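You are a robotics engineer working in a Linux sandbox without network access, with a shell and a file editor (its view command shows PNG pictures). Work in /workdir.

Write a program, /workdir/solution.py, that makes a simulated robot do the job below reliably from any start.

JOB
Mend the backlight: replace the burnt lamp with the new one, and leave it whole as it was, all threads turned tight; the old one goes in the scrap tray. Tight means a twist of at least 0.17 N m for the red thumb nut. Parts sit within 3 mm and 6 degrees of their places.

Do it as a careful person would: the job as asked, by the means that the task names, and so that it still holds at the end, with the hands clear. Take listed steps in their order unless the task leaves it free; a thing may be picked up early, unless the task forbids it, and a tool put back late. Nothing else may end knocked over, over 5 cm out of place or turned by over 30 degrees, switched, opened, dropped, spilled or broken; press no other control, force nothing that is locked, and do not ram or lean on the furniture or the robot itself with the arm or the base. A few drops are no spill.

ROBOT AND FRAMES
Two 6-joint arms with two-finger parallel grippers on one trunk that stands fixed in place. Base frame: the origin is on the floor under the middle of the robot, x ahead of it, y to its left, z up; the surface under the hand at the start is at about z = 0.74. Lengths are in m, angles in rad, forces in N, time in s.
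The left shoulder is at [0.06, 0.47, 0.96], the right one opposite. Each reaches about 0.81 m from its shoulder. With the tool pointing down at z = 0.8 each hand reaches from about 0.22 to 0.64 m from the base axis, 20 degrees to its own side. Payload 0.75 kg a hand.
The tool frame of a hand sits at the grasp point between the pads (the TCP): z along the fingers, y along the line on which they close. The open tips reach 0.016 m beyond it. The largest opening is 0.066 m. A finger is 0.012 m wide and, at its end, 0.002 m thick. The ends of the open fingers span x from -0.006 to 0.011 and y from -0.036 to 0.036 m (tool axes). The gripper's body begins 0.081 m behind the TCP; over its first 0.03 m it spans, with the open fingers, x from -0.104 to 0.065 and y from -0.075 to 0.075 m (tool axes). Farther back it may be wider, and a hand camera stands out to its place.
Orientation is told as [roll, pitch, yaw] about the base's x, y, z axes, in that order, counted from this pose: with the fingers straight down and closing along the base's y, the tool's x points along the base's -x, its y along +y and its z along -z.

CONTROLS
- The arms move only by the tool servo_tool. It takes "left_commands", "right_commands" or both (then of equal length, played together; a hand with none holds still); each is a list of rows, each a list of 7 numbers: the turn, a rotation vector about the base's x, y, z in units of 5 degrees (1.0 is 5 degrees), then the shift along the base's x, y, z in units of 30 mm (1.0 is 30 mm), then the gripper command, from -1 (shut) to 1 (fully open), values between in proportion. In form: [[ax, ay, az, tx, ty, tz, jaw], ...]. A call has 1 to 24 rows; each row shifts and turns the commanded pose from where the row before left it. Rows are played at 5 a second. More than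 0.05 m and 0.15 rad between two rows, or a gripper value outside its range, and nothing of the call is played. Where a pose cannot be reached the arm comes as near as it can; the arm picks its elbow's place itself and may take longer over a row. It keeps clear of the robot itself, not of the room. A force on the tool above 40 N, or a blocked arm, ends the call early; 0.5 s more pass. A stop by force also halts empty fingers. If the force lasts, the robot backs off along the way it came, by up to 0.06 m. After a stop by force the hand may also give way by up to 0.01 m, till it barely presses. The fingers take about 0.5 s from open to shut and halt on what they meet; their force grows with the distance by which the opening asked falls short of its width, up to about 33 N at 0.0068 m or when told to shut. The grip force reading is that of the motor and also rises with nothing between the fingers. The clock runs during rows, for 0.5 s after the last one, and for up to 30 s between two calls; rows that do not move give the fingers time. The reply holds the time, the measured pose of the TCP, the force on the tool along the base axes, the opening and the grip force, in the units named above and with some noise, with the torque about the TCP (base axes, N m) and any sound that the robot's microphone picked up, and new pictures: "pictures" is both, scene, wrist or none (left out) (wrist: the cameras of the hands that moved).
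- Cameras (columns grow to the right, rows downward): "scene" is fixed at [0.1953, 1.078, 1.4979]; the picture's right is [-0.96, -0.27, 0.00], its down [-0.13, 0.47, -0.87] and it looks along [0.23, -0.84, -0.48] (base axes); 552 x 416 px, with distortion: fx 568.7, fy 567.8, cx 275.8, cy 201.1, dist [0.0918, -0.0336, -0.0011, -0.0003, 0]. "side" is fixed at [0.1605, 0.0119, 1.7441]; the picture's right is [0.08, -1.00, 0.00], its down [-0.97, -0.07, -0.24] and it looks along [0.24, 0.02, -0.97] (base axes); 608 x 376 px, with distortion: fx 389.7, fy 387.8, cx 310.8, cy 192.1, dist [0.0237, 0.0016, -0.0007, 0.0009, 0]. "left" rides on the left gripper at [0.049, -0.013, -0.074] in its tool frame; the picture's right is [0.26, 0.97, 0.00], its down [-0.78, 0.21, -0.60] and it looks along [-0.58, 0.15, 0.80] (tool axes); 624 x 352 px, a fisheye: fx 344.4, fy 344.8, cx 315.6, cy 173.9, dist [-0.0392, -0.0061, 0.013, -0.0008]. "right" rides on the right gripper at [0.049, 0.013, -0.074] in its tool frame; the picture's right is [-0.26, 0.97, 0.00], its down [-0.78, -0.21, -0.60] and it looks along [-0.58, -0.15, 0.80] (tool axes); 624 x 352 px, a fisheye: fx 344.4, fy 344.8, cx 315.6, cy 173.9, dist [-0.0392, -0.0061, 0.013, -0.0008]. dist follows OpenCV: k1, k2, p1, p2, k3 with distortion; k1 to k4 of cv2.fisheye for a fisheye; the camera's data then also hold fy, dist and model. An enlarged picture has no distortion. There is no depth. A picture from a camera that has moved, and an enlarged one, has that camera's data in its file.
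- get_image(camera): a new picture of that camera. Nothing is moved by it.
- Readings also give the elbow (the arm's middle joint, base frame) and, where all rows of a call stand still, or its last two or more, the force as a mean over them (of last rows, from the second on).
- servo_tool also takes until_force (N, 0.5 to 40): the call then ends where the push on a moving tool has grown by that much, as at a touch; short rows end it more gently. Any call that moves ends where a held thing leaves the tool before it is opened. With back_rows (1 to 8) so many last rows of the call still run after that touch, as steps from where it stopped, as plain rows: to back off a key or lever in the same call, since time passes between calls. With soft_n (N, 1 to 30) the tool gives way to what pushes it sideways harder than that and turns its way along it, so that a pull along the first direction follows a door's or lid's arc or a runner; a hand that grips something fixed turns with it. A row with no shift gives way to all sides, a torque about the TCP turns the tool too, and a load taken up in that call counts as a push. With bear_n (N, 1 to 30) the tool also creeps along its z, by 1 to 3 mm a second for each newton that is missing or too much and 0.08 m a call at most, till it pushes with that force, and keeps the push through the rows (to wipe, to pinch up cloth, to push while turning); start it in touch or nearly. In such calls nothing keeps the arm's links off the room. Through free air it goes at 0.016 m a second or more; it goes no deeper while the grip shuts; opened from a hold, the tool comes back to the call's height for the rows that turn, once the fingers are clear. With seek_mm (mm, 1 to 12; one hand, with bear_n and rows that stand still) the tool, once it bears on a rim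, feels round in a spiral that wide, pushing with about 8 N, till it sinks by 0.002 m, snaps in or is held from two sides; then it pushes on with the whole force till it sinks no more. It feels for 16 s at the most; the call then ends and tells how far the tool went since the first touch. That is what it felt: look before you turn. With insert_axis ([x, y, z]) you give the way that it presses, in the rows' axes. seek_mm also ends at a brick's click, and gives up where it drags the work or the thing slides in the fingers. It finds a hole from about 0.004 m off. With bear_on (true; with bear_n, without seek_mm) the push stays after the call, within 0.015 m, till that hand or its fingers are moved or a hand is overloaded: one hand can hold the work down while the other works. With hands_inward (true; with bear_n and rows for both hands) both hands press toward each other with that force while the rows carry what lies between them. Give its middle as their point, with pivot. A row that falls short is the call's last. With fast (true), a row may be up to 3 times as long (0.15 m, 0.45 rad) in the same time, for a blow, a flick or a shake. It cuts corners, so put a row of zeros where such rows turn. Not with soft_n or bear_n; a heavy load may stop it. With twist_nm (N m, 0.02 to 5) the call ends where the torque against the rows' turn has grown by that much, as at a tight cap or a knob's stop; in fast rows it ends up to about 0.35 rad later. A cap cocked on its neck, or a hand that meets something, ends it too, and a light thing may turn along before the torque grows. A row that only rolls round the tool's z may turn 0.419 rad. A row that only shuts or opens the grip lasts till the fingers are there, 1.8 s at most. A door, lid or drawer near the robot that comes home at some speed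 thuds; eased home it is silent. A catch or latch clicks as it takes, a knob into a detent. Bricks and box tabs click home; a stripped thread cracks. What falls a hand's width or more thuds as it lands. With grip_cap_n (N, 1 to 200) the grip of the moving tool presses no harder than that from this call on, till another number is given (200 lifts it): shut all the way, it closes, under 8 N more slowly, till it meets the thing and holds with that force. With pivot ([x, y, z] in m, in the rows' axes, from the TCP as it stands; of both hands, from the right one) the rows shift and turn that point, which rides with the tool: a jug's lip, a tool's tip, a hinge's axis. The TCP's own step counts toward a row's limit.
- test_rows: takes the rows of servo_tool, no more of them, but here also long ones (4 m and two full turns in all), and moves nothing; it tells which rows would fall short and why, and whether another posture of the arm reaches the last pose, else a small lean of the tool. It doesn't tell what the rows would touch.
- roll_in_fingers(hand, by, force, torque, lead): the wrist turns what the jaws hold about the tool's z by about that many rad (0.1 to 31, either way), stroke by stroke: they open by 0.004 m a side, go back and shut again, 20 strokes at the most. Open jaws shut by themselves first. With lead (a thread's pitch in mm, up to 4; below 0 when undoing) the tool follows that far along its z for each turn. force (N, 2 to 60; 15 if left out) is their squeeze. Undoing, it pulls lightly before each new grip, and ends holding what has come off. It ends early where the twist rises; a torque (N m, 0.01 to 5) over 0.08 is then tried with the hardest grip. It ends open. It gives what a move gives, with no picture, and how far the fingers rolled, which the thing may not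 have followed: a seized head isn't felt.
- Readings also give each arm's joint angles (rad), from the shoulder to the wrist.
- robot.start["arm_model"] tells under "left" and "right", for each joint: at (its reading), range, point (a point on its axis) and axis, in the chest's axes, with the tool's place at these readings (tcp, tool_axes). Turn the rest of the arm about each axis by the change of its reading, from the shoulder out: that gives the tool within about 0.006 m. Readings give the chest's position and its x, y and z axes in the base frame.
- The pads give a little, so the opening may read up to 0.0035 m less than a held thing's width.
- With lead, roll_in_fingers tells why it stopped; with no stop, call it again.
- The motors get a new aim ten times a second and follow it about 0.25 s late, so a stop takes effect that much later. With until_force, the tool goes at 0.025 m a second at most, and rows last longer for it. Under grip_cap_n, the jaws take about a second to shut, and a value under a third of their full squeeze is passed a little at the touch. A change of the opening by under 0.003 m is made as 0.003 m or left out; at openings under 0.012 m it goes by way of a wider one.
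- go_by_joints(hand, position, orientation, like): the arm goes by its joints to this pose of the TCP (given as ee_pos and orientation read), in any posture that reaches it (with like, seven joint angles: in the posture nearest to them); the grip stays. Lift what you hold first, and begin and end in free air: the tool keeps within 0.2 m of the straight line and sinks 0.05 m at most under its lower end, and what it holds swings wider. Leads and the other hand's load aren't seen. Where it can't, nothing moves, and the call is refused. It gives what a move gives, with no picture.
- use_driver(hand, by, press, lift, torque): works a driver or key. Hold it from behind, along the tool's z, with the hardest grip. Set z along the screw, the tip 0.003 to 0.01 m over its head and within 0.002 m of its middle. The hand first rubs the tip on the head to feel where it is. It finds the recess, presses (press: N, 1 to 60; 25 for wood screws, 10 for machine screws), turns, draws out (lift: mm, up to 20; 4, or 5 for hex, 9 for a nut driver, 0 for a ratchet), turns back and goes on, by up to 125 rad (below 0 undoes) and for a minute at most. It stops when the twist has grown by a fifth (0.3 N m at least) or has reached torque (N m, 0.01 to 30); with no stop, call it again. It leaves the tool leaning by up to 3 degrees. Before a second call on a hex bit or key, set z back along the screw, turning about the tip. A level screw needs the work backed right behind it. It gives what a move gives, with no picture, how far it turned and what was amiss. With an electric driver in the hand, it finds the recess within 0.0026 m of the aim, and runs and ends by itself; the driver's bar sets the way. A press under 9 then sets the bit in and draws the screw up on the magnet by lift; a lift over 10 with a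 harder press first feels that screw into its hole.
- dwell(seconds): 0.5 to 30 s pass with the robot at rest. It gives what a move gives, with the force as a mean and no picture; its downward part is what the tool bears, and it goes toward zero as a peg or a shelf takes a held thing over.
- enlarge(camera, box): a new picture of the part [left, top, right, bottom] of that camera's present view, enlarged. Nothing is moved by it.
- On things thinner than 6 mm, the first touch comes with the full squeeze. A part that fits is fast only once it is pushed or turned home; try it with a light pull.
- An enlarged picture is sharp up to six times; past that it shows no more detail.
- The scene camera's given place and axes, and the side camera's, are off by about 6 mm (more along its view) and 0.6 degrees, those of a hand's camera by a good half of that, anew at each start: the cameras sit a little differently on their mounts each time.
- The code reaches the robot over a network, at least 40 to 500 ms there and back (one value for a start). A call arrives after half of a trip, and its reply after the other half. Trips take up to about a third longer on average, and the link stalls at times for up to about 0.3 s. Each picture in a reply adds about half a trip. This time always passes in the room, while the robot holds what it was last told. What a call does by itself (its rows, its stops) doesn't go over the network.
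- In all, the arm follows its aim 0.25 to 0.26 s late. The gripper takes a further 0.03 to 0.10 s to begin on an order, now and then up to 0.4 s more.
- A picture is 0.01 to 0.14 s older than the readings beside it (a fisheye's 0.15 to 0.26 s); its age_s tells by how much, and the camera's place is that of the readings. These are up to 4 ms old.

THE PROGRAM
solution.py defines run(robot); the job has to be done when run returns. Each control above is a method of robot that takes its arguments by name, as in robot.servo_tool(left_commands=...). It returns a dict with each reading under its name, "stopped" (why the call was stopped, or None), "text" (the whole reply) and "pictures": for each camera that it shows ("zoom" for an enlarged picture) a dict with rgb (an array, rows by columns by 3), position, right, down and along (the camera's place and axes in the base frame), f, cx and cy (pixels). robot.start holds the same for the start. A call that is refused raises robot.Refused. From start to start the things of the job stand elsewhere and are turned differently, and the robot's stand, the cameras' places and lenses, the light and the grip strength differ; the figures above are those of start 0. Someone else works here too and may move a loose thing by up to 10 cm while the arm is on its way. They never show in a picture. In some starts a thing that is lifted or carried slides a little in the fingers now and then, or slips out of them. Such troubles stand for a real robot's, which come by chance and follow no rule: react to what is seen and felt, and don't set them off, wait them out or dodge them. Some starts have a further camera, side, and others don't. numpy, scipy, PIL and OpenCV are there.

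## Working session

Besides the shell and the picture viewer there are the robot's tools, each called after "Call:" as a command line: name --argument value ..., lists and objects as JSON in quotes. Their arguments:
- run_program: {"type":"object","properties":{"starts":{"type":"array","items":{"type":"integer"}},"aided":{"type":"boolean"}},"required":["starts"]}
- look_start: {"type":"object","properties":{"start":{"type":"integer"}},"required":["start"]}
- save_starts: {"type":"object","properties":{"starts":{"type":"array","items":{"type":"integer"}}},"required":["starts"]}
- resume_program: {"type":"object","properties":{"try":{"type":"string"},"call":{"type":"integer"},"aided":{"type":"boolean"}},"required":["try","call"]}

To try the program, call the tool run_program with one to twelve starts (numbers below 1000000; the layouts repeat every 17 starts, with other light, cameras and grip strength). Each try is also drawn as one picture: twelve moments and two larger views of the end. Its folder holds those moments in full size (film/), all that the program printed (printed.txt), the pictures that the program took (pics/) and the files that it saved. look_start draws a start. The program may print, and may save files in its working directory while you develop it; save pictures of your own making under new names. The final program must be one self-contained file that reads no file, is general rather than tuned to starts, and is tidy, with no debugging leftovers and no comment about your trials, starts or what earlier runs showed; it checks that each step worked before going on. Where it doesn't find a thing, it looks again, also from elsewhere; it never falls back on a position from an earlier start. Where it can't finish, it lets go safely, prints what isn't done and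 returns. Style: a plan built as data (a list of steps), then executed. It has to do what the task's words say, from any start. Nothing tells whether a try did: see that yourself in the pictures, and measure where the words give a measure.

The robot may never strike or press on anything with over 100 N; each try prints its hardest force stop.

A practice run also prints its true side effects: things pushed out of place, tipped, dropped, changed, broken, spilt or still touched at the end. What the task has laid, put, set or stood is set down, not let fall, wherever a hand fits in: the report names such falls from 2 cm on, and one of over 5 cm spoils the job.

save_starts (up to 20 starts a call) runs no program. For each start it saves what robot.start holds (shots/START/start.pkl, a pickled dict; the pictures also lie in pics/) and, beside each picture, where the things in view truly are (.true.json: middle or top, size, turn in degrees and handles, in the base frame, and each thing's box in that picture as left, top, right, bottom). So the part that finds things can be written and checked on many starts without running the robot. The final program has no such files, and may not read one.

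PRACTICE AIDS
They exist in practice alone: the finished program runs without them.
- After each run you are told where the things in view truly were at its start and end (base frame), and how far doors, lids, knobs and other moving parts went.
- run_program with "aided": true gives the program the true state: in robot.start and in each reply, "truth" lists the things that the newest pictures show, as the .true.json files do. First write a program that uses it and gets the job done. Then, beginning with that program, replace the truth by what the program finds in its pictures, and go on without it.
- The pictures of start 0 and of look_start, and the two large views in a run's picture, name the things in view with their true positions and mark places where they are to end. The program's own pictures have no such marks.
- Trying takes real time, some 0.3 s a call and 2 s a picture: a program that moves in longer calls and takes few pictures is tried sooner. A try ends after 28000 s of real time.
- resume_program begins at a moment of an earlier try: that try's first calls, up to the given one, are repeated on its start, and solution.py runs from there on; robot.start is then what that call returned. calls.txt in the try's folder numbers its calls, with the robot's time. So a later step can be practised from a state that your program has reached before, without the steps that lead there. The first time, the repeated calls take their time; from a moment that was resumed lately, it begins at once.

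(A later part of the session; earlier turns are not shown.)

```bash
cd /workdir; cat runs/065_start53/log.txt | cut -c1-150 | head -30; python3 dev/mock.py 300 312 4 | cut -c1-170; cat dev/p1_geom.py dev/p2_vis.py dev/p3_arm.py dev/p4_shapes.py dev/p5_job.py > solution.py; python3 -m py_compile solution.py; python3 -m pyflakes solution.py 2>&1 | head; cp solution.py dev/final_v6.py; mkdir -p dev_v6; cp dev/p[1-5]_*.py dev_v6/; diff dev/final_v5.py solution.py; awk '{ if (length($0)>130) print FILENAME": "FNR": "length($0) }' solution.py
```

```text
   #434 sight r burnt lamp (344.6 -0.4 748.7|-179.1 t0.2) 1.0 110
   #438 sight r burnt lamp (344.1 0.4 748.7|-179.0 t0.0) 1.0 110
   #444 in hand burnt lamp [0.2, -0.1, 0.3] [0.06, -0.12, 0.22] 1.0 89 w 0.033
   #448 in hand burnt lamp [0.2, -0.0, 0.1] [0.02, -0.08, 0.04] 0.98 87 w 0.033
   #448 sight r scrap tray (514.1 -95.9 746.7|87.6 t0.0) 0.95 40
   #451 in hand burnt lamp [-0.1, 0.0, -0.0] [-0.01, 0.25, 0.02] 0.98 87 w 0.033
   #452 press burnt lamp from [0.3, -0.3, -14.5] to [0.6, 0.8, 1.1] [0.09, -0.12, 0.2] F [-6.4, -4.6, 7.8]
   #457 sight r burnt lamp (513.8 -97.1 750.2|-92.8 t0.1) 1.0 110
   #479 sight r burnt lamp (513.9 -97.2 750.1|-92.7 t0.0) 1.0 110
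   #483 sight r burnt lamp (513.8 -96.4 750.2|-92.6 t0.1) 1.0 110
   #489 in hand burnt lamp [0.1, 0.4, 0.5] [-0.07, -0.31, -0.83] 1.0 91 w 0.033
   #492 in hand burnt lamp [0.2, -0.0, 0.1] [-0.0, -0.23, -0.11] 0.99 90 w 0.033
   #492 sight r scrap tray (514.3 -96.1 746.6|87.6 t0.0) 0.95 40
   #495 in hand burnt lamp [-0.3, 0.0, -0.1] [-0.0, 0.31, 0.07] 0.98 89 w 0.033
   #496 press burnt lamp from [1.5, 0.6, -11.0] to [-0.5, 0.3, 1.4] [-0.09, 0.08, 0.53] F [2.1, 1.6, 8.3]
   #501 sight r burnt lamp (514.9 -96.9 750.6|-93.0 t0.1) 1.0 110
== 300 OK 1450
    #11 find_backlight: moved new (311.8 -139.0 748.0|48.8 t0.0)
    #16 find_backlight: moved new (365.1 -109.0 748.0|13.7 t0.0)
    #25 calibrate: moved new (384.2 -70.6 748.0|20.1 t0.0)
    #47 find_the_rest: moved new (408.5 -115.2 748.0|34.0 t0.0)
    #90 lay_lamp_ready: slip new (396.1 -93.1 748.0|35.9 t0.0)
    #90 lay_lamp_ready: > lay the new lamp ready: the right hand was stopped: left the tool
    #150 lay_lamp_ready: slip new (343.9 29.3 748.0|-16.6 t0.0)
    #150 lay_lamp_ready: > lay the new lamp ready: the left hand was stopped: left the tool
    #185 lay_lamp_ready: slip new (325.4 135.7 748.0|-63.7 t0.0)
    #185 lay_lamp_ready: > lay the new lamp ready: the left hand was stopped: left the tool
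    #399 take_off_nut: slip n1 (355.0 70.0 748.0|0.7 t0.0)
    #399 take_off_nut: > take off the far thumb nut: the left hand was stopped: left the tool
    #486 scrap_lamp: slip burnt (353.9 -2.2 748.0|-6.1 t0.0)
    #486 scrap_lamp: > put the burnt lamp in the scrap tray: the left hand was stopped: left the tool
    #491 scrap_lamp: moved new (333.6 140.1 748.0|-104.6 t0.0)
    #520 scrap_lamp: slip burnt (354.0 -2.2 748.0|9.9 t0.0)
    #520 scrap_lamp: > put the burnt lamp in the scrap tray: the right hand was stopped: left the tool
    #555 scrap_lamp: slip burnt (354.0 -2.2 748.0|16.8 t0.0)
    #555 scrap_lamp: > put the burnt lamp in the scrap tray: the right hand was stopped: left the tool
    #591 scrap_lamp: slip burnt (369.9 -9.9 748.0|24.8 t0.0)
    #591 scrap_lamp: > put the burnt lamp in the scrap tray: the right hand was stopped: left the tool
    #627 scrap_lamp: slip burnt (395.3 -22.7 748.0|25.7 t0.0)
    #627 scrap_lamp: > put the burnt lamp in the scrap tray: the right hand was stopped: left the tool
    #663 scrap_lamp: slip burnt (506.6 -86.0 752.0|88.4 t0.0)
    #663 scrap_lamp: > put the burnt lamp in the scrap tray: the right hand was stopped: left the tool
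    #715 fit_lamp: > set the new lamp on its pins: the new lamp is not where it was
    #749 fit_lamp: slip new (333.6 140.1 748.0|-114.0 t0.0)
    #749 fit_lamp: > set the new lamp on its pins: the left hand was stopped: left the tool
    #809 refit_pile: moved n0 (310.6 188.8 748.0|-25.3 t0.0)
    #853 put_on_nut: > put the near thumb nut on its stud: the thumb nut is not where it was
    #887 put_on_nut: slip n0 (423.7 235.0 812.0|-9.9 t0.0)
    #887 put_on_nut: > put the near thumb nut on its stud: the left hand was stopped: left the tool
    #1057 put_on_nut: slip n1 (356.0 68.6 748.0|3.2 t0.0)
    #1057 put_on_nut: > put the far thumb nut on its stud: the left hand was stopped: left the tool
    #1092 put_on_nut: slip n1 (367.3 73.2 748.0|16.3 t0.0)
    #1092 put_on_nut: > put the far thumb nut on its stud: the left hand was stopped: left the tool
    #1124 put_on_nut: slip n1 (367.3 73.2 748.0|8.0 t0.0)
    #1124 put_on_nut: > put the far thumb nut on its stud: the left hand was stopped: left the tool
    #1158 put_on_nut: slip n1 (367.3 73.2 748.0|-0.8 t0.0)
    #1158 put_on_nut: > put the far thumb nut on its stud: the left hand was stopped: left the tool
    #1192 put_on_nut: slip n1 (367.3 73.1 748.0|-2.6 t0.0)
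    #1192 put_on_nut: > put the far thumb nut on its stud: the left hand was stopped: left the tool
    #1225 put_on_nut: slip n1 (413.2 91.9 812.0|1.3 t0.0)
    #1225 put_on_nut: > put the far thumb nut on its stud: the left hand was stopped: left the tool
== 301 OK 1168
    #7 find_backlight: moved new (361.4 -63.4 748.0|149.8 t0.0)
    #44 find_the_rest: moved new (312.5 -74.6 748.0|134.5 t0.0)
    #86 lay_lamp_ready: slip new (327.8 10.3 748.0|142.3 t0.0)
    #86 lay_lamp_ready: > lay the new lamp ready: the left hand was stopped: left the tool
    #121 lay_lamp_ready: slip new (329.7 22.7 748.0|139.3 t0.0)
    #121 lay_lamp_ready: > lay the new lamp ready: the left hand was stopped: left the tool
    #154 lay_lamp_ready: slip new (358.7 200.0 748.0|176.6 t0.0)
    #154 lay_lamp_ready: > lay the new lamp ready: the left hand was stopped: left the tool
    #186 lay_lamp_ready: slip new (358.7 200.0 748.0|179.1 t0.0)
    #186 lay_lamp_ready: > lay the new lamp ready: the left hand was stopped: left the tool
    #333 take_off_nut: slip n0 (358.4 197.6 812.0|-6.1 t0.0)
    #333 take_off_nut: > take off the near thumb nut: the left hand was stopped: left the tool
    #363 take_off_nut: slip n0 (353.0 279.9 758.0|6.3 t0.0)
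    #363 take_off_nut: > take off the near thumb nut: the left hand was stopped: left the tool
    #396 take_off_nut: slip n0 (350.0 355.0 748.0|-13.0 t0.0)
    #396 take_off_nut: > take off the near thumb nut: the left hand was stopped: left the tool
    #561 scrap_lamp: slip burnt (305.0 -40.0 748.0|-98.1 t0.0)
    #561 scrap_lamp: > put the burnt lamp in the scrap tray: the left hand was stopped: left the tool
    #594 scrap_lamp: slip burnt (305.1 -40.0 748.0|-95.1 t0.0)
    #594 scrap_lamp: > put the burnt lamp in the scrap tray: the right hand was stopped: left the tool
    #874 put_on_nut: slip n1 (446.2 103.9 748.0|12.6 t0.0)
    #874 put_on_nut: > put the far thumb nut on its stud: the left hand was stopped: left the tool
    #908 put_on_nut: slip n1 (446.2 103.9 748.0|-12.7 t0.0)
    #908 put_on_nut: > put the far thumb nut on its stud: the left hand was stopped: left the tool
    #943 put_on_nut: slip n1 (368.2 40.7 818.0|-35.2 t0.0)
    #943 put_on_nut: > put the far thumb nut on its stud: the left hand was stopped: left the tool
== 302 OK 1236
    #25 calibrate: moved new (338.7 -32.7 748.0|97.6 t0.0)
    #74 lay_lamp_ready: moved new (347.6 -106.8 748.0|91.4 t0.0)
    #77 lay_lamp_ready: > lay the new lamp ready: the new lamp is not where it was
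    #82 lay_lamp_ready: moved new (325.9 -62.6 748.0|65.1 t0.0)
    #113 lay_lamp_ready: slip new (325.3 -50.9 748.0|55.3 t0.0)
    #113 lay_lamp_ready: > lay the new lamp ready: the left hand was stopped: left the tool
    #252 take_off_nut: slip n0 (425.5 242.8 812.0|-3.6 t0.0)
    #252 take_off_nut: > take off the near thumb nut: the left hand was stopped: left the tool
    #281 take_off_nut: slip n0 (366.3 261.5 748.0|25.9 t0.0)
    #281 take_off_nut: > take off the near thumb nut: the left hand was stopped: left the tool
    #389 take_off_nut: slip n1 (391.2 62.4 748.0|-4.0 t0.0)
    #389 take_off_nut: > take off the far thumb nut: the left hand was stopped: left the tool
    #423 take_off_nut: slip n1 (391.2 62.4 748.0|8.2 t0.0)
    #423 take_off_nut: > take off the far thumb nut: the left hand was stopped: left the tool
    #511 scrap_lamp: slip burnt (440.9 171.4 764.0|-106.4 t0.0)
    #511 scrap_lamp: > put the burnt lamp in the scrap tray: the left hand was stopped: left the tool
    #545 scrap_lamp: slip burnt (440.9 171.4 764.0|-94.9 t0.0)
    #545 scrap_lamp: > put the burnt lamp in the scrap tray: the left hand was stopped: left the tool
    #580 scrap_lamp: slip burnt (419.7 136.9 764.0|-98.6 t0.0)
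    #580 scrap_lamp: > put the burnt lamp in the scrap tray: the left hand was stopped: left the tool
    #615 scrap_lamp: slip burnt (341.9 23.4 748.0|-89.9 t0.0)
    #615 scrap_lamp: > put the burnt lamp in the scrap tray: the left hand was stopped: left the tool
    #650 scrap_lamp: slip burnt (341.9 25.4 748.0|-91.0 t0.0)
    #650 scrap_lamp: > put the burnt lamp in the scrap tray: the right hand was stopped: left the tool
    #656 scrap_lamp: moved n0 (333.9 238.9 748.0|19.4 t0.0)
    #684 scrap_lamp: slip burnt (339.0 28.2 748.0|-96.8 t0.0)
    #684 scrap_lamp: > put the burnt lamp in the scrap tray: the right hand was stopped: left the tool
    #705 scrap_lamp: moved n0 (368.9 271.5 748.0|7.2 t0.0)
    #720 scrap_lamp: slip burnt (341.2 18.7 748.0|-90.1 t0.0)
    #720 scrap_lamp: > put the burnt lamp in the scrap tray: the right hand was stopped: left the tool
    #1009 put_on_nut: slip n1 (440.9 103.4 818.0|17.5 t0.0)
    #1009 put_on_nut: > put the far thumb nut on its stud: the left hand was stopped: left the tool
== 303 BAD 346
    #11 find_backlight: moved new (370.4 -227.8 748.0|-30.1 t0.0)
    #12 find_backlight: moved new (346.4 -278.5 748.0|-56.4 t0.0)
    #56 find_the_rest: moved new (397.0 -266.2 748.0|-35.2 t0.0)
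    #99 lay_lamp_ready: slip new (397.0 -266.2 748.0|-28.2 t0.0)
    #99 lay_lamp_ready: > lay the new lamp ready: the right hand was stopped: left the tool
    #135 lay_lamp_ready: slip new (394.7 -254.0 748.0|-32.9 t0.0)
    #135 lay_lamp_ready: > lay the new lamp ready: the right hand was stopped: left the tool
    #168 lay_lamp_ready: slip new (394.7 -253.9 748.0|-24.3 t0.0)
    #168 lay_lamp_ready: > lay the new lamp ready: the right hand was stopped: left the tool
    #203 lay_lamp_ready: slip new (394.7 -253.9 748.0|-14.4 t0.0)
    #203 lay_lamp_ready: > lay the new lamp ready: the right hand was stopped: left the tool
    #238 lay_lamp_ready: slip new (394.7 -253.9 748.0|-5.3 t0.0)
    #238 lay_lamp_ready: > lay the new lamp ready: the right hand was stopped: left the tool
    #274 lay_lamp_ready: slip new (384.6 -198.5 773.0|-12.4 t0.0)
    #274 lay_lamp_ready: > lay the new lamp ready: the right hand was stopped: left the tool
    #306 lay_lamp_ready: slip new (384.6 -198.4 773.0|-24.0 t0.0)
    #306 lay_lamp_ready: > lay the new lamp ready: the right hand was stopped: left the tool
    #342 lay_lamp_ready: slip new (350.0 -9.9 748.0|-2.2 t0.0)
    #342 lay_lamp_ready: > lay the new lamp ready: the right hand was stopped: left the tool
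    #346 let_go: > Not done: lay the new lamp ready; draw the backlight within easy reach; take off the near thumb nut; take off the far thumb nut; lift the frames off th
== 304 OK 1298
    #7 find_backlight: moved new (277.6 -238.5 748.0|-43.9 t0.0)
    #7 find_backlight: moved new (282.3 -161.3 748.0|-29.2 t0.0)
    #33 find_the_rest: moved new (333.7 -101.1 748.0|-37.8 t0.0)
    #45 find_the_rest: moved new (273.7 -37.0 748.0|-65.5 t0.0)
    #59 find_the_rest: moved new (327.2 -104.2 748.0|-53.1 t0.0)
    #68 find_the_rest: moved new (316.6 -19.0 748.0|-56.4 t0.0)
    #81 lay_lamp_ready: > lay the new lamp ready: the new lamp is not where it was
    #117 lay_lamp_ready: slip new (281.3 51.9 748.0|-69.6 t0.0)
    #117 lay_lamp_ready: > lay the new lamp ready: the left hand was stopped: left the tool
    #253 take_off_nut: slip n0 (352.0 195.4 812.0|-0.9 t0.0)
    #253 take_off_nut: > take off the near thumb nut: the left hand was stopped: left the tool
    #282 take_off_nut: slip n0 (349.0 243.4 748.0|-8.7 t0.0)
    #282 take_off_nut: > take off the near thumb nut: the left hand was stopped: left the tool
    #315 take_off_nut: slip n0 (349.0 243.4 748.0|-2.3 t0.0)
    #315 take_off_nut: > take off the near thumb nut: the left hand was stopped: left the tool
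    #350 take_off_nut: slip n0 (349.0 243.4 748.0|-8.4 t0.0)
    #350 take_off_nut: > take off the near thumb nut: the left hand was stopped: left the tool
    #387 take_off_nut: slip n0 (345.0 270.1 748.0|6.1 t0.0)
    #387 take_off_nut: > take off the near thumb nut: the left hand was stopped: left the tool
    #497 take_off_nut: slip n1 (424.8 87.9 748.0|26.3 t0.0)
    #497 take_off_nut: > take off the far thumb nut: the left hand was stopped: left the tool
    #530 take_off_nut: slip n1 (424.8 87.9 748.0|17.4 t0.0)
    #530 take_off_nut: > take off the far thumb nut: the left hand was stopped: left the tool
    #564 take_off_nut: slip n1 (424.8 87.8 748.0|22.1 t0.0)
    #564 take_off_nut: > take off the far thumb nut: the left hand was stopped: left the tool
    #652 scrap_lamp: slip burnt (324.2 37.7 764.0|-95.5 t0.0)
    #652 scrap_lamp: > put the burnt lamp in the scrap tray: the left hand was stopped: left the tool
    #687 scrap_lamp: slip burnt (412.9 -104.0 773.0|-113.0 t0.0)
    #687 scrap_lamp: > put the burnt lamp in the scrap tray: the right hand was stopped: left the tool
    #721 scrap_lamp: slip burnt (419.3 -114.3 773.0|-103.4 t0.0)
    #721 scrap_lamp: > put the burnt lamp in the scrap tray: the right hand was stopped: left the tool
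    #999 put_on_nut: slip n1 (425.6 87.1 748.0|16.8 t0.0)
    #999 put_on_nut: > put the far thumb nut on its stud: the left hand was stopped: left the tool
    #1031 put_on_nut: slip n1 (425.6 87.0 748.0|17.8 t0.0)
    #1031 put_on_nut: > put the far thumb nut on its stud: the left hand was stopped: left the tool
    #1065 put_on_nut: slip n1 (425.6 87.0 748.0|31.7 t0.0)
    #1065 put_on_nut: > put the far thumb nut on its stud: the left hand was stopped: left the tool
    #1072 put_on_nut: moved n1 (501.7 147.5 748.0|18.2 t0.0)
== 305 OK 1188
    #7 find_backlight: moved new (345.5 -17.6 748.0|56.5 t0.0)
    #104 lay_lamp_ready: slip new (345.5 -17.7 748.0|49.5 t0.0)
    #104 lay_lamp_ready: > lay the new lamp ready: the left hand was stopped: left the tool
    #139 lay_lamp_ready: slip new (345.5 -17.7 748.0|50.0 t0.0)
    #139 lay_lamp_ready: > lay the new lamp ready: the left hand was stopped: left the tool
    #172 lay_lamp_ready: slip new (345.6 -17.7 748.0|52.5 t0.0)
    #172 lay_lamp_ready: > lay the new lamp ready: the left hand was stopped: left the tool
    #209 lay_lamp_ready: slip new (355.5 107.9 748.0|92.2 t0.0)
    #209 lay_lamp_ready: > lay the new lamp ready: the left hand was stopped: left the tool
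    #355 take_off_nut: slip n0 (349.9 355.0 748.0|12.0 t0.0)
    #355 take_off_nut: > take off the near thumb nut: the left hand was stopped: left the tool
    #520 scrap_lamp: slip burnt (328.9 18.0 764.0|-61.7 t0.0)
    #520 scrap_lamp: > put the burnt lamp in the scrap tray: the left hand was stopped: left the tool
    #539 scrap_lamp: moved n0 (312.5 356.9 748.0|7.4 t0.0)
    #555 scrap_lamp: slip burnt (350.7 -33.8 748.0|-68.0 t0.0)
    #555 scrap_lamp: > put the burnt lamp in the scrap tray: the right hand was stopped: left the tool
< truncated lines 199-270 >
...ed new (337.2 -72.8 748.0|21.5 t0.0)
    #102 lay_lamp_ready: moved new (404.1 -32.6 748.0|15.2 t0.0)
    #105 lay_lamp_ready: > lay the new lamp ready: the new lamp is not where it was
    #140 lay_lamp_ready: slip new (392.7 -27.9 748.0|3.9 t0.0)
    #140 lay_lamp_ready: > lay the new lamp ready: the right hand was stopped: left the tool
    #175 lay_lamp_ready: slip new (388.3 -13.6 748.0|-4.4 t0.0)
    #175 lay_lamp_ready: > lay the new lamp ready: the left hand was stopped: left the tool
    #194 lay_lamp_ready: moved new (340.8 -26.3 748.0|-59.5 t0.0)
    #197 lay_lamp_ready: > lay the new lamp ready: the new lamp is not where it was
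    #202 lay_lamp_ready: moved new (370.2 44.9 748.0|-68.7 t0.0)
    #231 lay_lamp_ready: slip new (370.2 44.8 748.0|-78.5 t0.0)
    #231 lay_lamp_ready: > lay the new lamp ready: the left hand was stopped: left the tool
    #266 lay_lamp_ready: slip new (370.2 44.8 748.0|-68.8 t0.0)
    #266 lay_lamp_ready: > lay the new lamp ready: the left hand was stopped: left the tool
    #302 lay_lamp_ready: slip new (319.9 170.0 748.0|-105.8 t0.0)
    #302 lay_lamp_ready: > lay the new lamp ready: the left hand was stopped: left the tool
    #438 take_off_nut: slip n0 (415.1 247.1 812.0|8.2 t0.0)
    #438 take_off_nut: > take off the near thumb nut: the left hand was stopped: left the tool
    #467 take_off_nut: slip n0 (354.9 265.1 748.0|16.8 t0.0)
    #467 take_off_nut: > take off the near thumb nut: the left hand was stopped: left the tool
    #655 scrap_lamp: slip burnt (432.3 -63.9 748.0|-73.9 t0.0)
    #655 scrap_lamp: > put the burnt lamp in the scrap tray: the right hand was stopped: left the tool
    #695 scrap_lamp: slip burnt (520.0 -95.0 752.0|89.6 t0.0)
    #695 scrap_lamp: > put the burnt lamp in the scrap tray: the right hand was stopped: left the tool
    #981 put_on_nut: slip n1 (367.2 73.2 748.0|-2.9 t0.0)
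    #981 put_on_nut: > put the far thumb nut on its stud: the left hand was stopped: left the tool
    #1013 put_on_nut: slip n1 (367.2 73.2 748.0|-2.2 t0.0)
    #1013 put_on_nut: > put the far thumb nut on its stud: the left hand was stopped: left the tool
    #1047 put_on_nut: slip n1 (367.2 73.1 748.0|15.4 t0.0)
    #1047 put_on_nut: > put the far thumb nut on its stud: the left hand was stopped: left the tool
== 309 OK 1278
    #44 find_the_rest: moved new (364.6 -40.0 748.0|-116.2 t0.0)
    #68 find_the_rest: moved new (288.5 -68.1 748.0|-113.7 t0.0)
    #80 lay_lamp_ready: > lay the new lamp ready: the new lamp is not where it was
    #116 lay_lamp_ready: slip new (289.4 -59.9 748.0|-113.2 t0.0)
    #116 lay_lamp_ready: > lay the new lamp ready: the left hand was stopped: left the tool
    #137 lay_lamp_ready: moved new (370.6 -41.7 748.0|-109.4 t0.0)
    #140 lay_lamp_ready: > lay the new lamp ready: the new lamp is not where it was
    #278 take_off_nut: slip n0 (397.8 212.1 812.0|2.0 t0.0)
    #278 take_off_nut: > take off the near thumb nut: the left hand was stopped: left the tool
    #308 take_off_nut: slip n0 (330.0 215.0 748.0|2.7 t0.0)
    #308 take_off_nut: > take off the near thumb nut: the left hand was stopped: left the tool
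    #315 take_off_nut: moved new (263.0 121.5 748.0|-24.7 t0.0)
    #418 take_off_nut: slip n1 (398.3 74.8 812.0|-0.4 t0.0)
    #418 take_off_nut: > take off the far thumb nut: the left hand was stopped: left the tool
    #500 scrap_lamp: slip burnt (333.5 18.9 748.0|-35.1 t0.0)
    #500 scrap_lamp: > put the burnt lamp in the scrap tray: the left hand was stopped: left the tool
    #536 scrap_lamp: slip burnt (333.5 12.9 748.0|-60.0 t0.0)
    #536 scrap_lamp: > put the burnt lamp in the scrap tray: the right hand was stopped: left the tool
    #570 scrap_lamp: slip burnt (334.9 11.5 748.0|-69.2 t0.0)
    #570 scrap_lamp: > put the burnt lamp in the scrap tray: the right hand was stopped: left the tool
    #606 scrap_lamp: slip burnt (366.5 -13.4 748.0|-74.3 t0.0)
    #606 scrap_lamp: > put the burnt lamp in the scrap tray: the right hand was stopped: left the tool
    #641 scrap_lamp: slip burnt (418.2 -54.2 773.0|-66.7 t0.0)
    #641 scrap_lamp: > put the burnt lamp in the scrap tray: the right hand was stopped: left the tool
    #692 fit_lamp: > set the new lamp on its pins: the new lamp is not where it was
    #726 fit_lamp: slip new (311.7 128.9 748.0|-60.0 t0.0)
    #726 fit_lamp: > set the new lamp on its pins: the left hand was stopped: left the tool
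    #761 fit_lamp: slip new (323.1 130.6 748.0|-72.7 t0.0)
    #761 fit_lamp: > set the new lamp on its pins: the left hand was stopped: left the tool
    #876 put_on_nut: slip n0 (382.6 212.1 812.0|-11.5 t0.0)
    #876 put_on_nut: > put the near thumb nut on its stud: the left hand was stopped: left the tool
    #1046 put_on_nut: slip n1 (331.0 68.5 748.0|-5.8 t0.0)
    #1046 put_on_nut: > put the far thumb nut on its stud: the left hand was stopped: left the tool
== 310 BAD 818
    #76 find_the_rest: moved new (510.0 209.4 748.0|89.2 t0.0)
    #92 lay_lamp_ready: > lay the new lamp ready: the new lamp is not where it was
    #127 lay_lamp_ready: slip new (469.4 194.4 812.0|121.8 t0.0)
    #127 lay_lamp_ready: > lay the new lamp ready: the left hand was stopped: left the tool
    #257 take_off_nut: slip n0 (413.4 211.5 818.0|-4.5 t0.0)
    #257 take_off_nut: > take off the near thumb nut: the left hand was stopped: left the tool
    #287 take_off_nut: slip n0 (413.4 211.5 818.0|-22.1 t0.0)
    #287 take_off_nut: > take off the near thumb nut: the left hand was stopped: left the tool
    #316 take_off_nut: slip n0 (330.0 215.0 748.0|-45.1 t0.0)
    #316 take_off_nut: > take off the near thumb nut: the left hand was stopped: left the tool
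    #425 take_off_nut: slip n1 (413.4 75.5 818.0|-4.4 t0.0)
    #425 take_off_nut: > take off the far thumb nut: the left hand was stopped: left the tool
    #457 take_off_nut: slip n1 (330.0 70.0 748.0|-8.8 t0.0)
    #457 take_off_nut: > take off the far thumb nut: the left hand was stopped: left the tool
    #493 take_off_nut: slip n1 (330.0 70.0 748.0|-22.4 t0.0)
    #493 take_off_nut: > take off the far thumb nut: the left hand was stopped: left the tool
    #579 scrap_lamp: slip burnt (333.5 18.9 748.0|-11.8 t0.0)
    #579 scrap_lamp: > put the burnt lamp in the scrap tray: the left hand was stopped: left the tool
    #599 scrap_lamp: moved new (265.5 174.7 748.0|159.9 t0.0)
    #614 scrap_lamp: slip burnt (333.6 19.0 748.0|2.5 t0.0)
    #614 scrap_lamp: > put the burnt lamp in the scrap tray: the right hand was stopped: left the tool
    #633 scrap_lamp: moved burnt (287.6 -5.1 748.0|-0.4 t0.0)
    #637 scrap_lamp: > put the burnt lamp in the scrap tray: the burnt lamp is not where it was
    #642 scrap_lamp: moved burnt (331.6 -34.6 748.0|-18.7 t0.0)
    #643 scrap_lamp: moved n1 (395.6 4.4 748.0|-28.2 t0.0)
    #673 scrap_lamp: slip burnt (368.6 -54.2 748.0|14.6 t0.0)
    #673 scrap_lamp: > put the burnt lamp in the scrap tray: the right hand was stopped: left the tool
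    #709 scrap_lamp: slip burnt (409.9 -69.4 773.0|58.2 t0.0)
    #709 scrap_lamp: > put the burnt lamp in the scrap tray: the right hand was stopped: left the tool
    #743 scrap_lamp: slip burnt (434.8 -69.2 773.0|72.9 t0.0)
    #743 scrap_lamp: > put the burnt lamp in the scrap tray: the right hand was stopped: left the tool
    #780 scrap_lamp: slip burnt (470.0 -95.0 752.0|100.6 t0.0)
    #780 scrap_lamp: > put the burnt lamp in the scrap tray: the right hand was stopped: left the tool
    #814 scrap_lamp: slip burnt (470.0 -95.1 752.0|101.4 t0.0)
    #814 scrap_lamp: > put the burnt lamp in the scrap tray: the right hand was stopped: left the tool
    #818 let_go: > Not done: put the burnt lamp in the scrap tray; set the new lamp on its pins; put the frames back on the studs; put the near thumb nut on its stud; scr
== 311 BAD 944
    #86 lay_lamp_ready: slip new (332.0 -128.0 748.0|-7.9 t0.0)
    #86 lay_lamp_ready: > lay the new lamp ready: the right hand was stopped: left the tool
    #122 lay_lamp_ready: slip new (348.2 -21.4 748.0|-7.4 t0.0)
    #122 lay_lamp_ready: > lay the new lamp ready: the right hand was stopped: left the tool
    #159 lay_lamp_ready: slip new (353.3 48.3 748.0|-15.5 t0.0)
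    #159 lay_lamp_ready: > lay the new lamp ready: the left hand was stopped: left the tool
    #192 lay_lamp_ready: slip new (368.1 253.3 748.0|-8.1 t0.0)
    #192 lay_lamp_ready: > lay the new lamp ready: the left hand was stopped: left the tool
    #336 take_off_nut: slip n0 (350.0 355.0 748.0|25.8 t0.0)
    #336 take_off_nut: > take off the near thumb nut: the left hand was stopped: left the tool
    #448 take_off_nut: slip n1 (382.6 53.4 812.0|6.7 t0.0)
    #448 take_off_nut: > take off the far thumb nut: the left hand was stopped: left the tool
    #477 take_off_nut: slip n1 (392.7 61.8 812.0|29.5 t0.0)
    #477 take_off_nut: > take off the far thumb nut: the left hand was stopped: left the tool
    #506 take_off_nut: slip n1 (445.0 105.0 748.0|20.0 t0.0)
    #506 take_off_nut: > take off the far thumb nut: the left hand was stopped: left the tool
    #593 scrap_lamp: slip burnt (368.2 108.7 764.0|-82.4 t0.0)
    #593 scrap_lamp: > put the burnt lamp in the scrap tray: the left hand was stopped: left the tool
    #629 scrap_lamp: slip burnt (303.8 -37.3 748.0|-92.3 t0.0)
    #629 scrap_lamp: > put the burnt lamp in the scrap tray: the left hand was stopped: left the tool
    #693 fit_lamp: slip new (368.3 250.5 748.0|-5.7 t0.0)
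    #693 fit_lamp: > set the new lamp on its pins: the left hand was stopped: left the tool
    #727 fit_lamp: slip new (368.3 250.5 748.0|4.6 t0.0)
    #727 fit_lamp: > set the new lamp on its pins: the left hand was stopped: left the tool
    #762 fit_lamp: slip new (384.2 191.5 764.0|-38.7 t0.0)
    #762 fit_lamp: > set the new lamp on its pins: the left hand was stopped: left the tool
    #795 fit_lamp: slip new (384.2 191.5 764.0|-49.4 t0.0)
    #795 fit_lamp: > set the new lamp on its pins: the left hand was stopped: left the tool
    #833 fit_lamp: slip new (368.2 108.7 764.0|-95.9 t0.0)
    #833 fit_lamp: > set the new lamp on its pins: the left hand was stopped: left the tool
    #867 fit_lamp: slip new (368.3 108.7 764.0|-113.3 t0.0)
    #867 fit_lamp: > set the new lamp on its pins: the left hand was stopped: left the tool
    #906 fit_lamp: slip new (368.3 108.7 764.0|-81.1 t0.0)
    #906 fit_lamp: > set the new lamp on its pins: the left hand was stopped: left the tool
    #940 fit_lamp: slip new (368.3 108.7 764.0|-81.6 t0.0)
    #940 fit_lamp: > set the new lamp on its pins: the left hand was stopped: left the tool
    #944 let_go: > Not done: set the new lamp on its pins; put the frames back on the studs; put the near thumb nut on its stud; screw it down tight; put the far thumb nu
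python3.13: No module named pyflakes
722a723
> DIODES = [(0.012 * i, 0.009 * j) for i in range(-2, 3) for j in (-1, 0, 1)]
770c771
<         for diode in [(0.012 * i, 0.009 * j) for i in range(-2, 3) for j in (-1, 0, 1)]:
---
>         for diode in DIODES:
778a780,788
> def dead_diodes(fit):
>     """Tells whether the fitted face shows diodes that are darker and greyer than the gaps between them."""
>     points, counts = np.array([[(x + gap, y, 0.011) for x, y in DIODES] for gap in (0, -0.006, 0.006)]), []
>     for x, y in itertools.product((-0.003, 0, 0.003), (-0.002, 0, 0.002)):
>         r, _, b = cv2.split(sample(fit.view.logs, fit.view.project(apply(fit.seen @ shift(x, y), points))))
>         counts.append(np.all([tone[1:] > tone[0] + least for tone, least in ((r, 0.04), (2 * r - b, 0.08))], (0, 1)).sum())
>     return max(counts) >= 6
> 
> 
808a819,824
> def scorched(r, g, b):
>     """Brown, the faint warmth that is left of it in a glare, or a dull patch in the yellow tray."""
>     faint = [(r - g > low) & (r - g < 0.75) & (g - b > low - 0.05) & (g - b < r - g + 0.4) for low in (-0.01, 0.03, 0.07)]
>     return brown(r, g, b) + faint + [g - b < most for most in (0.3, 0.45, 0.6)]
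> 
> 
842a859
>         self.marks = None  # a test of its face, where the outline alone may mislead a search
862,863c879,883
<     def guesses(self, view, floor):
<         """Places of the patches that have the thing's colour and size, the likeliest first."""
---
>     def marked(self, fit):
>         return self.marks is None or self.marks(fit)
> 
>     def guesses(self, view, floor, area):
>         """Places of the patches in that area of the map that have the thing's colour and size, the likeliest first."""
865c885
<         shown, found, places = view.sees(uv), [], []
---
>         shown, found, places = view.sees(uv) & area, [], []
879c899
<     def search(self, view, floors, height):
---
>     def search(self, view, floors, height, area=True):
881c901
<         guesses, places = [place for floor in floors for place in self.guesses(view, floor)], []
---
>         guesses, places = [place for floor in floors for place in self.guesses(view, floor, area)], []
883c903
<         for fit in sorted(fits, key=lambda fit: -fit.share):
---
>         for fit in sorted(fits, key=lambda fit: -fit.share - self.marked(fit)):
943c963
<         self.burnt = Thing("burnt lamp", burnt_outline, brown, LAMP, LAMP_TOP, seat=shift(z=BASE_TOP))
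---
>         self.burnt = Thing("burnt lamp", burnt_outline, scorched, LAMP, LAMP_TOP, seat=shift(z=BASE_TOP))
951c971,972
<         self.pile.slides, self.burnt.share = (0.0, 0.01, 0.02, 0.03, 0.04), 0.55
---
>         self.pile.slides = (0.0, 0.01, 0.02, 0.03, 0.04)
>         self.burnt.share, self.burnt.marks = 0.55, dead_diodes
975a997,1001
>     def short_of_leaflet(self, points):
>         """The leaflet, whose drawings look like parts, stands behind the board's far edge."""
>         board = self.board()
>         return (points - board[:2, 3]) @ board[:2, 0] < BOARD_HALF[0]
> 
1040c1066,1068
<             places = [] if view is None else thing.search(view, FLOORS, 0.012) if fallen else thing.search(view, [BOARD], 0.002)
---
>             if view is None:
>                 continue
>             places = thing.search(view, *((FLOORS, 0.012, self.short_of_leaflet(MAP)) if fallen else ([BOARD], 0.002)))
1044a1073
>         thing.marks = None  # it may lie face down
1076c1105
<             seen.append(fit.good(thing.share))
---
>             seen.append(fit.good(thing.share) and thing.marked(fit))
1082,1083c1111,1113
<         twins = [self.place_of(other) for other in self.things if other.name == thing.name and not other.lost]
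<         if not any(seen) or any(norm((twin - place)[:2, 3]) < 0.012 for twin in twins):
---
>         twins = [self.place_of(other) for other in self.things
>                  if not other.lost and (other.name == thing.name or (thing, other) == (self.burnt, self.new))]
>         if not (any(seen) and self.short_of_leaflet(place[:2, 3])) or any(norm((twin - place)[:2, 3]) < 0.012 for twin in twins):
```

Call:
run_program --starts '[58,59,60,70]'

```text
start 58: the program ran to its end; ended at 1156 s after 1001 calls; force stops 0; side effects: none; picture: runs/066_start58/film.png
truly, at the start (base frame, m): new lamp middle [0.32, -0.27, 0.753], turned -130.0 degrees; white reflector middle [0.475, 0.04, 0.774], turned -90.0 degrees; blue diffuser frame middle [0.475, 0.04, 0.788], turned -90.0 degrees; opal pane middle [0.475, 0.04, 0.796], turned -90.0 degrees; wooden field frame middle [0.475, 0.04, 0.806], turned -90.0 degrees; red thumb nut middle [0.475, 0.108, 0.819], turned -90.0 degrees; red thumb nut middle [0.475, -0.028, 0.819], turned -90.0 degrees; scrap tray top [0.52, -0.195, 0.752], turned 90.0 degrees; repair kit board middle [0.45, 0.04, 0.748], turned -90.0 degrees; backlight base middle [0.475, 0.04, 0.786], turned -90.0 degrees; scrap tray middle [0.52, -0.195, 0.76], turned -90.0 degrees
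truly, at the end (base frame, m): new lamp middle [0.477, 0.042, 0.769], turned 91.0 degrees; white reflector middle [0.477, 0.042, 0.774], turned -89.0 degrees; blue diffuser frame middle [0.477, 0.042, 0.788], turned -89.0 degrees; opal pane middle [0.477, 0.042, 0.796], turned -89.0 degrees; wooden field frame middle [0.477, 0.042, 0.806], turned -89.0 degrees; red thumb nut middle [0.476, 0.11, 0.819], turned -63.0 degrees; red thumb nut middle [0.478, -0.026, 0.819], turned -115.0 degrees; burnt lamp middle [0.521, -0.196, 0.757], turned -90.0 degrees; scrap tray top [0.52, -0.196, 0.752], turned 90.0 degrees; scrap tray middle [0.52, -0.196, 0.76], turned -90.0 degrees; repair kit board middle [0.45, 0.039, 0.748], turned -90.0 degrees; backlight base middle [0.477, 0.042, 0.786], turned -89.0 degrees
The backlight is mended.

start 59: the program ran to its end; ended at 1373 s after 879 calls; force stops 0; side effects: none; picture: runs/066_start59/film.png
truly, at the start (base frame, m): new lamp middle [0.326, -0.227, 0.753], turned 42.0 degrees; white reflector middle [0.475, 0.04, 0.774], turned -90.0 degrees; blue diffuser frame middle [0.475, 0.04, 0.788], turned -90.0 degrees; opal pane middle [0.475, 0.04, 0.796], turned -90.0 degrees; wooden field frame middle [0.475, 0.04, 0.806], turned -90.0 degrees; red thumb nut middle [0.475, 0.108, 0.819], turned -90.0 degrees; red thumb nut middle [0.475, -0.028, 0.819], turned -90.0 degrees; scrap tray top [0.52, -0.195, 0.752], turned 90.0 degrees; repair kit board middle [0.45, 0.04, 0.748], turned -90.0 degrees; backlight base middle [0.475, 0.04, 0.786], turned -90.0 degrees; scrap tray middle [0.52, -0.195, 0.76], turned -90.0 degrees; backlight leaflet middle [0.755, 0.02, 0.873], turned -78.0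 degrees
truly, at the end (base frame, m): new lamp middle [0.475, 0.038, 0.769], turned -90.0 degrees; white reflector middle [0.475, 0.038, 0.774], turned -90.0 degrees; blue diffuser frame middle [0.475, 0.038, 0.788], turned -90.0 degrees; opal pane middle [0.475, 0.038, 0.796], turned -90.0 degrees; wooden field frame middle [0.475, 0.038, 0.806], turned -90.0 degrees; red thumb nut middle [0.474, 0.106, 0.819], turned -66.0 degrees; red thumb nut middle [0.475, -0.03, 0.819], turned -107.0 degrees; burnt lamp middle [0.521, -0.195, 0.757], turned -90.0 degrees; scrap tray top [0.52, -0.195, 0.752], turned 90.0 degrees; scrap tray middle [0.52, -0.195, 0.76], turned -90.0 degrees; repair kit board middle [0.45, 0.04, 0.748], turned -90.0 degrees; backlight base middle [0.475, 0.038, 0.786], turned -90.0 degrees
The backlight is mended.

start 60: the program ran to its end; ended at 1157 s after 890 calls; force stops 0; side effects: none; picture: runs/066_start60/film.png
truly, at the start (base frame, m): new lamp middle [0.346, 0.06, 0.753], turned -17.0 degrees; white reflector middle [0.475, 0.09, 0.774], turned -90.0 degrees; blue diffuser frame middle [0.475, 0.09, 0.788], turned -90.0 degrees; opal pane middle [0.475, 0.09, 0.796], turned -90.0 degrees; wooden field frame middle [0.475, 0.09, 0.806], turned -90.0 degrees; red thumb nut middle [0.475, 0.158, 0.819], turned -90.0 degrees; red thumb nut middle [0.475, 0.022, 0.819], turned -90.0 degrees; scrap tray top [0.377, -0.158, 0.752], turned -70.0 degrees; scrap tray middle [0.377, -0.158, 0.76], turned 110.0 degrees; backlight base middle [0.475, 0.09, 0.786], turned -90.0 degrees; repair kit board middle [0.45, 0.09, 0.748], turned -90.0 degrees
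truly, at the end (base frame, m): new lamp middle [0.475, 0.089, 0.769], turned -90.0 degrees; white reflector middle [0.475, 0.088, 0.774], turned -90.0 degrees; blue diffuser frame middle [0.475, 0.088, 0.788], turned -90.0 degrees; opal pane middle [0.475, 0.088, 0.796], turned -90.0 degrees; wooden field frame middle [0.475, 0.088, 0.806], turned -90.0 degrees; red thumb nut middle [0.475, 0.157, 0.819], turned -61.0 degrees; red thumb nut middle [0.474, 0.021, 0.819], turned -105.0 degrees; burnt lamp middle [0.379, -0.157, 0.757], turned -70.0 degrees; scrap tray top [0.377, -0.158, 0.752], turned -70.0 degrees; scrap tray middle [0.377, -0.158, 0.76], turned 110.0 degrees; repair kit board middle [0.45, 0.089, 0.748], turned -90.0 degrees; backlight base middle [0.475, 0.089, 0.786], turned -90.0 degrees
The backlight is mended.

start 70: the program ran to its end; ended at 1151 s after 960 calls; force stops 0; side effects: none; picture: runs/066_start70/film.png
truly, at the start (base frame, m): new lamp middle [0.342, -0.13, 0.753], turned -7.0 degrees; white reflector middle [0.475, 0.14, 0.774], turned -90.0 degrees; blue diffuser frame middle [0.475, 0.14, 0.788], turned -90.0 degrees; opal pane middle [0.475, 0.14, 0.796], turned -90.0 degrees; wooden field frame middle [0.475, 0.14, 0.806], turned -90.0 degrees; red thumb nut middle [0.475, 0.208, 0.819], turned -90.0 degrees; red thumb nut middle [0.475, 0.072, 0.819], turned -90.0 degrees; scrap tray top [0.52, -0.095, 0.752], turned 90.0 degrees; backlight base middle [0.475, 0.14, 0.786], turned -90.0 degrees; repair kit board middle [0.45, 0.14, 0.748], turned -90.0 degrees; scrap tray middle [0.52, -0.095, 0.76], turned -90.0 degrees; backlight leaflet middle [0.748, 0.088, 0.873], turned -81.0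 degrees
truly, at the end (base frame, m): new lamp middle [0.476, 0.139, 0.769], turned -89.0 degrees; white reflector middle [0.475, 0.139, 0.774], turned -89.0 degrees; blue diffuser frame middle [0.475, 0.139, 0.788], turned -89.0 degrees; opal pane middle [0.475, 0.139, 0.796], turned -89.0 degrees; wooden field frame middle [0.475, 0.139, 0.806], turned -89.0 degrees; red thumb nut middle [0.474, 0.207, 0.819], turned -103.0 degrees; red thumb nut middle [0.476, 0.071, 0.819], turned -111.0 degrees; burnt lamp middle [0.52, -0.096, 0.757], turned 90.0 degrees; scrap tray top [0.52, -0.095, 0.752], turned 90.0 degrees; repair kit board middle [0.45, 0.14, 0.748], turned -90.0 degrees; backlight base middle [0.475, 0.139, 0.786], turned -89.0 degrees; scrap tray middle [0.52, -0.095, 0.76], turned -90.0 degrees
calibrate the arms: the fingers are not to be made out
The backlight is mended.
```

```bash
cd /workdir; python3 - <<'E'
import cv2,numpy as np
ims=[cv2.resize(cv2.imread('runs/066_start%d/film.png'%s)[600:],None,fx=0.62,fy=0.62,interpolation=cv2.INTER_AREA) for s in (58,59,60,70)]
h=min(i.shape[0] for i in ims); w=min(i.shape[1] for i in ims); ims=[i[:h,:w] for i in ims]
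cv2.imwrite('/tmp/e.png',np.vstack([np.hstack(ims[:2]),np.hstack(ims[2:])]))
E
cmp solution.py dev/final_v6.py
```

```text
(no output)
```

View /tmp/e.png

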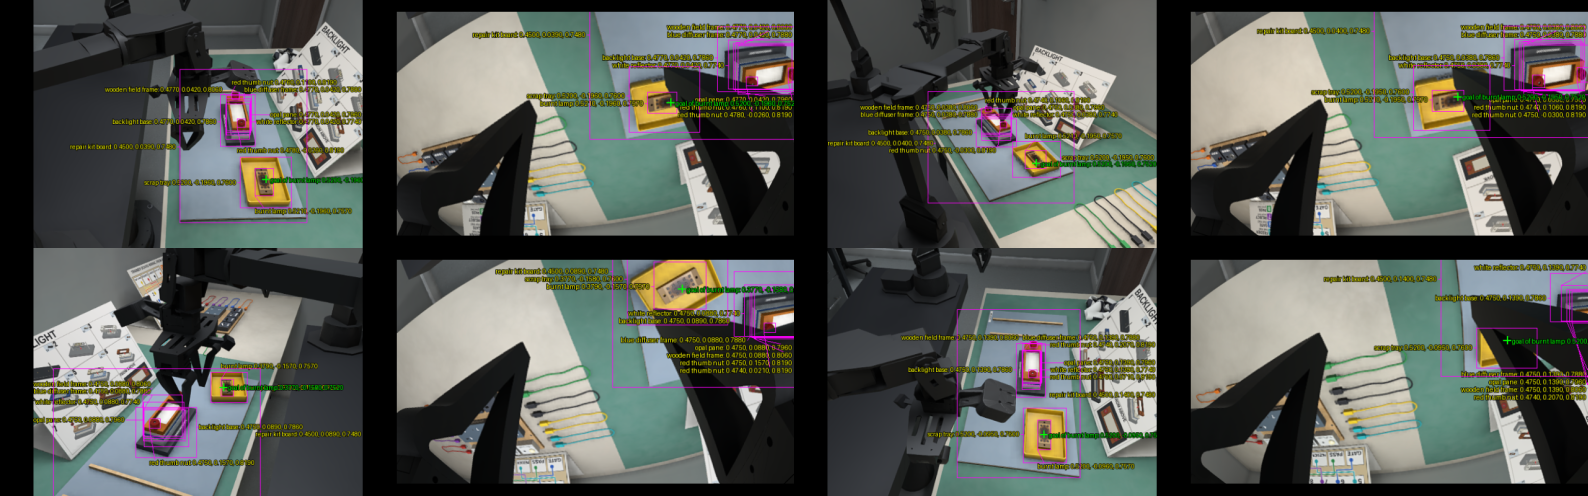

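Call:
run_program --starts '[61,63,65]'

```text
start 61: the program ran to its end; ended at 1606 s after 977 calls; force stops 0; side effects: none; picture: runs/067_start61/film.png
truly, at the start (base frame, m): new lamp middle [0.283, -0.192, 0.753], turned -66.0 degrees; white reflector middle [0.425, 0.04, 0.774], turned -90.0 degrees; blue diffuser frame middle [0.425, 0.04, 0.788], turned -90.0 degrees; opal pane middle [0.425, 0.04, 0.796], turned -90.0 degrees; wooden field frame middle [0.425, 0.04, 0.806], turned -90.0 degrees; red thumb nut middle [0.425, 0.108, 0.819], turned -90.0 degrees; red thumb nut middle [0.425, -0.028, 0.819], turned -90.0 degrees; scrap tray top [0.47, -0.195, 0.752], turned 90.0 degrees; scrap tray middle [0.47, -0.195, 0.76], turned -90.0 degrees; backlight base middle [0.425, 0.04, 0.786], turned -90.0 degrees; repair kit board middle [0.4, 0.04, 0.748], turned -90.0 degrees
truly, at the end (base frame, m): new lamp middle [0.425, 0.04, 0.769], turned 90.0 degrees; white reflector middle [0.425, 0.041, 0.774], turned -90.0 degrees; blue diffuser frame middle [0.425, 0.041, 0.788], turned -90.0 degrees; opal pane middle [0.425, 0.041, 0.796], turned -90.0 degrees; wooden field frame middle [0.425, 0.041, 0.806], turned -90.0 degrees; red thumb nut middle [0.424, 0.108, 0.819], turned -94.0 degrees; red thumb nut middle [0.425, -0.028, 0.819], turned -104.0 degrees; burnt lamp middle [0.473, -0.193, 0.757], turned -90.0 degrees; scrap tray top [0.47, -0.195, 0.752], turned 90.0 degrees; scrap tray middle [0.47, -0.195, 0.76], turned -90.0 degrees; backlight base middle [0.424, 0.04, 0.786], turned -90.0 degrees; repair kit board middle [0.4, 0.04, 0.748], turned -90.0 degrees
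lay the new lamp ready: the left hand was stopped: stopped in row 5 (left hand): the held thing left the tool; the commanded pose is now the measured one
The backlight is mended.

start 63: the program ran to its end; ended at 1192 s after 956 calls; force stops 0; side effects: none; picture: runs/067_start63/film.png
truly, at the start (base frame, m): new lamp middle [0.32, -0.151, 0.753], turned 142.0 degrees; white reflector middle [0.475, 0.04, 0.774], turned -90.0 degrees; blue diffuser frame middle [0.475, 0.04, 0.788], turned -90.0 degrees; opal pane middle [0.475, 0.04, 0.796], turned -90.0 degrees; wooden field frame middle [0.475, 0.04, 0.806], turned -90.0 degrees; red thumb nut middle [0.475, 0.108, 0.819], turned -90.0 degrees; red thumb nut middle [0.475, -0.028, 0.819], turned -90.0 degrees; scrap tray top [0.496, -0.172, 0.752], turned -130.0 degrees; scrap tray middle [0.496, -0.172, 0.76], turned 50.0 degrees; repair kit board middle [0.45, 0.04, 0.748], turned -90.0 degrees; backlight base middle [0.475, 0.04, 0.786], turned -90.0 degrees
truly, at the end (base frame, m): new lamp middle [0.476, 0.043, 0.769], turned 90.0 degrees; white reflector middle [0.476, 0.042, 0.774], turned -90.0 degrees; blue diffuser frame middle [0.476, 0.042, 0.788], turned -90.0 degrees; opal pane middle [0.476, 0.042, 0.796], turned -90.0 degrees; wooden field frame middle [0.476, 0.042, 0.806], turned -90.0 degrees; red thumb nut middle [0.476, 0.111, 0.819], turned -59.0 degrees; red thumb nut middle [0.475, -0.025, 0.819], turned -138.0 degrees; burnt lamp middle [0.497, -0.172, 0.757], turned -130.0 degrees; scrap tray top [0.496, -0.172, 0.752], turned -130.0 degrees; scrap tray middle [0.496, -0.172, 0.76], turned 50.0 degrees; repair kit board middle [0.45, 0.04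, 0.748], turned -90.0 degrees; backlight base middle [0.476, 0.043, 0.786], turned -90.0 degrees
The backlight is mended.

start 65: the program ran to its end; ended at 1189 s after 1000 calls; force stops 0; side effects: none; picture: runs/067_start65/film.png
truly, at the start (base frame, m): new lamp middle [0.327, -0.275, 0.753], turned -17.0 degrees; white reflector middle [0.475, 0.04, 0.774], turned -90.0 degrees; blue diffuser frame middle [0.475, 0.04, 0.788], turned -90.0 degrees; opal pane middle [0.475, 0.04, 0.796], turned -90.0 degrees; wooden field frame middle [0.475, 0.04, 0.806], turned -90.0 degrees; red thumb nut middle [0.475, 0.108, 0.819], turned -90.0 degrees; red thumb nut middle [0.475, -0.028, 0.819], turned -90.0 degrees; scrap tray top [0.495, -0.178, 0.752], turned 150.0 degrees; repair kit board middle [0.45, 0.04, 0.748], turned -90.0 degrees; backlight base middle [0.475, 0.04, 0.786], turned -90.0 degrees; scrap tray middle [0.495, -0.178, 0.76], turned -30.0 degrees
truly, at the end (base frame, m): new lamp middle [0.479, 0.045, 0.769], turned -89.0 degrees; white reflector middle [0.479, 0.045, 0.774], turned -89.0 degrees; blue diffuser frame middle [0.479, 0.045, 0.788], turned -89.0 degrees; opal pane middle [0.479, 0.045, 0.796], turned -89.0 degrees; wooden field frame middle [0.479, 0.045, 0.806], turned -89.0 degrees; red thumb nut middle [0.478, 0.113, 0.819], turned -55.0 degrees; red thumb nut middle [0.48, -0.023, 0.819], turned -127.0 degrees; burnt lamp middle [0.495, -0.177, 0.757], turned 149.0 degrees; scrap tray top [0.495, -0.178, 0.752], turned 149.0 degrees; scrap tray middle [0.495, -0.178, 0.76], turned -31.0 degrees; repair kit board middle [0.45, 0.04, 0.748], turned -90.0 degrees; backlight base middle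 [0.479, 0.045, 0.786], turned -89.0 degrees
The backlight is mended.
```

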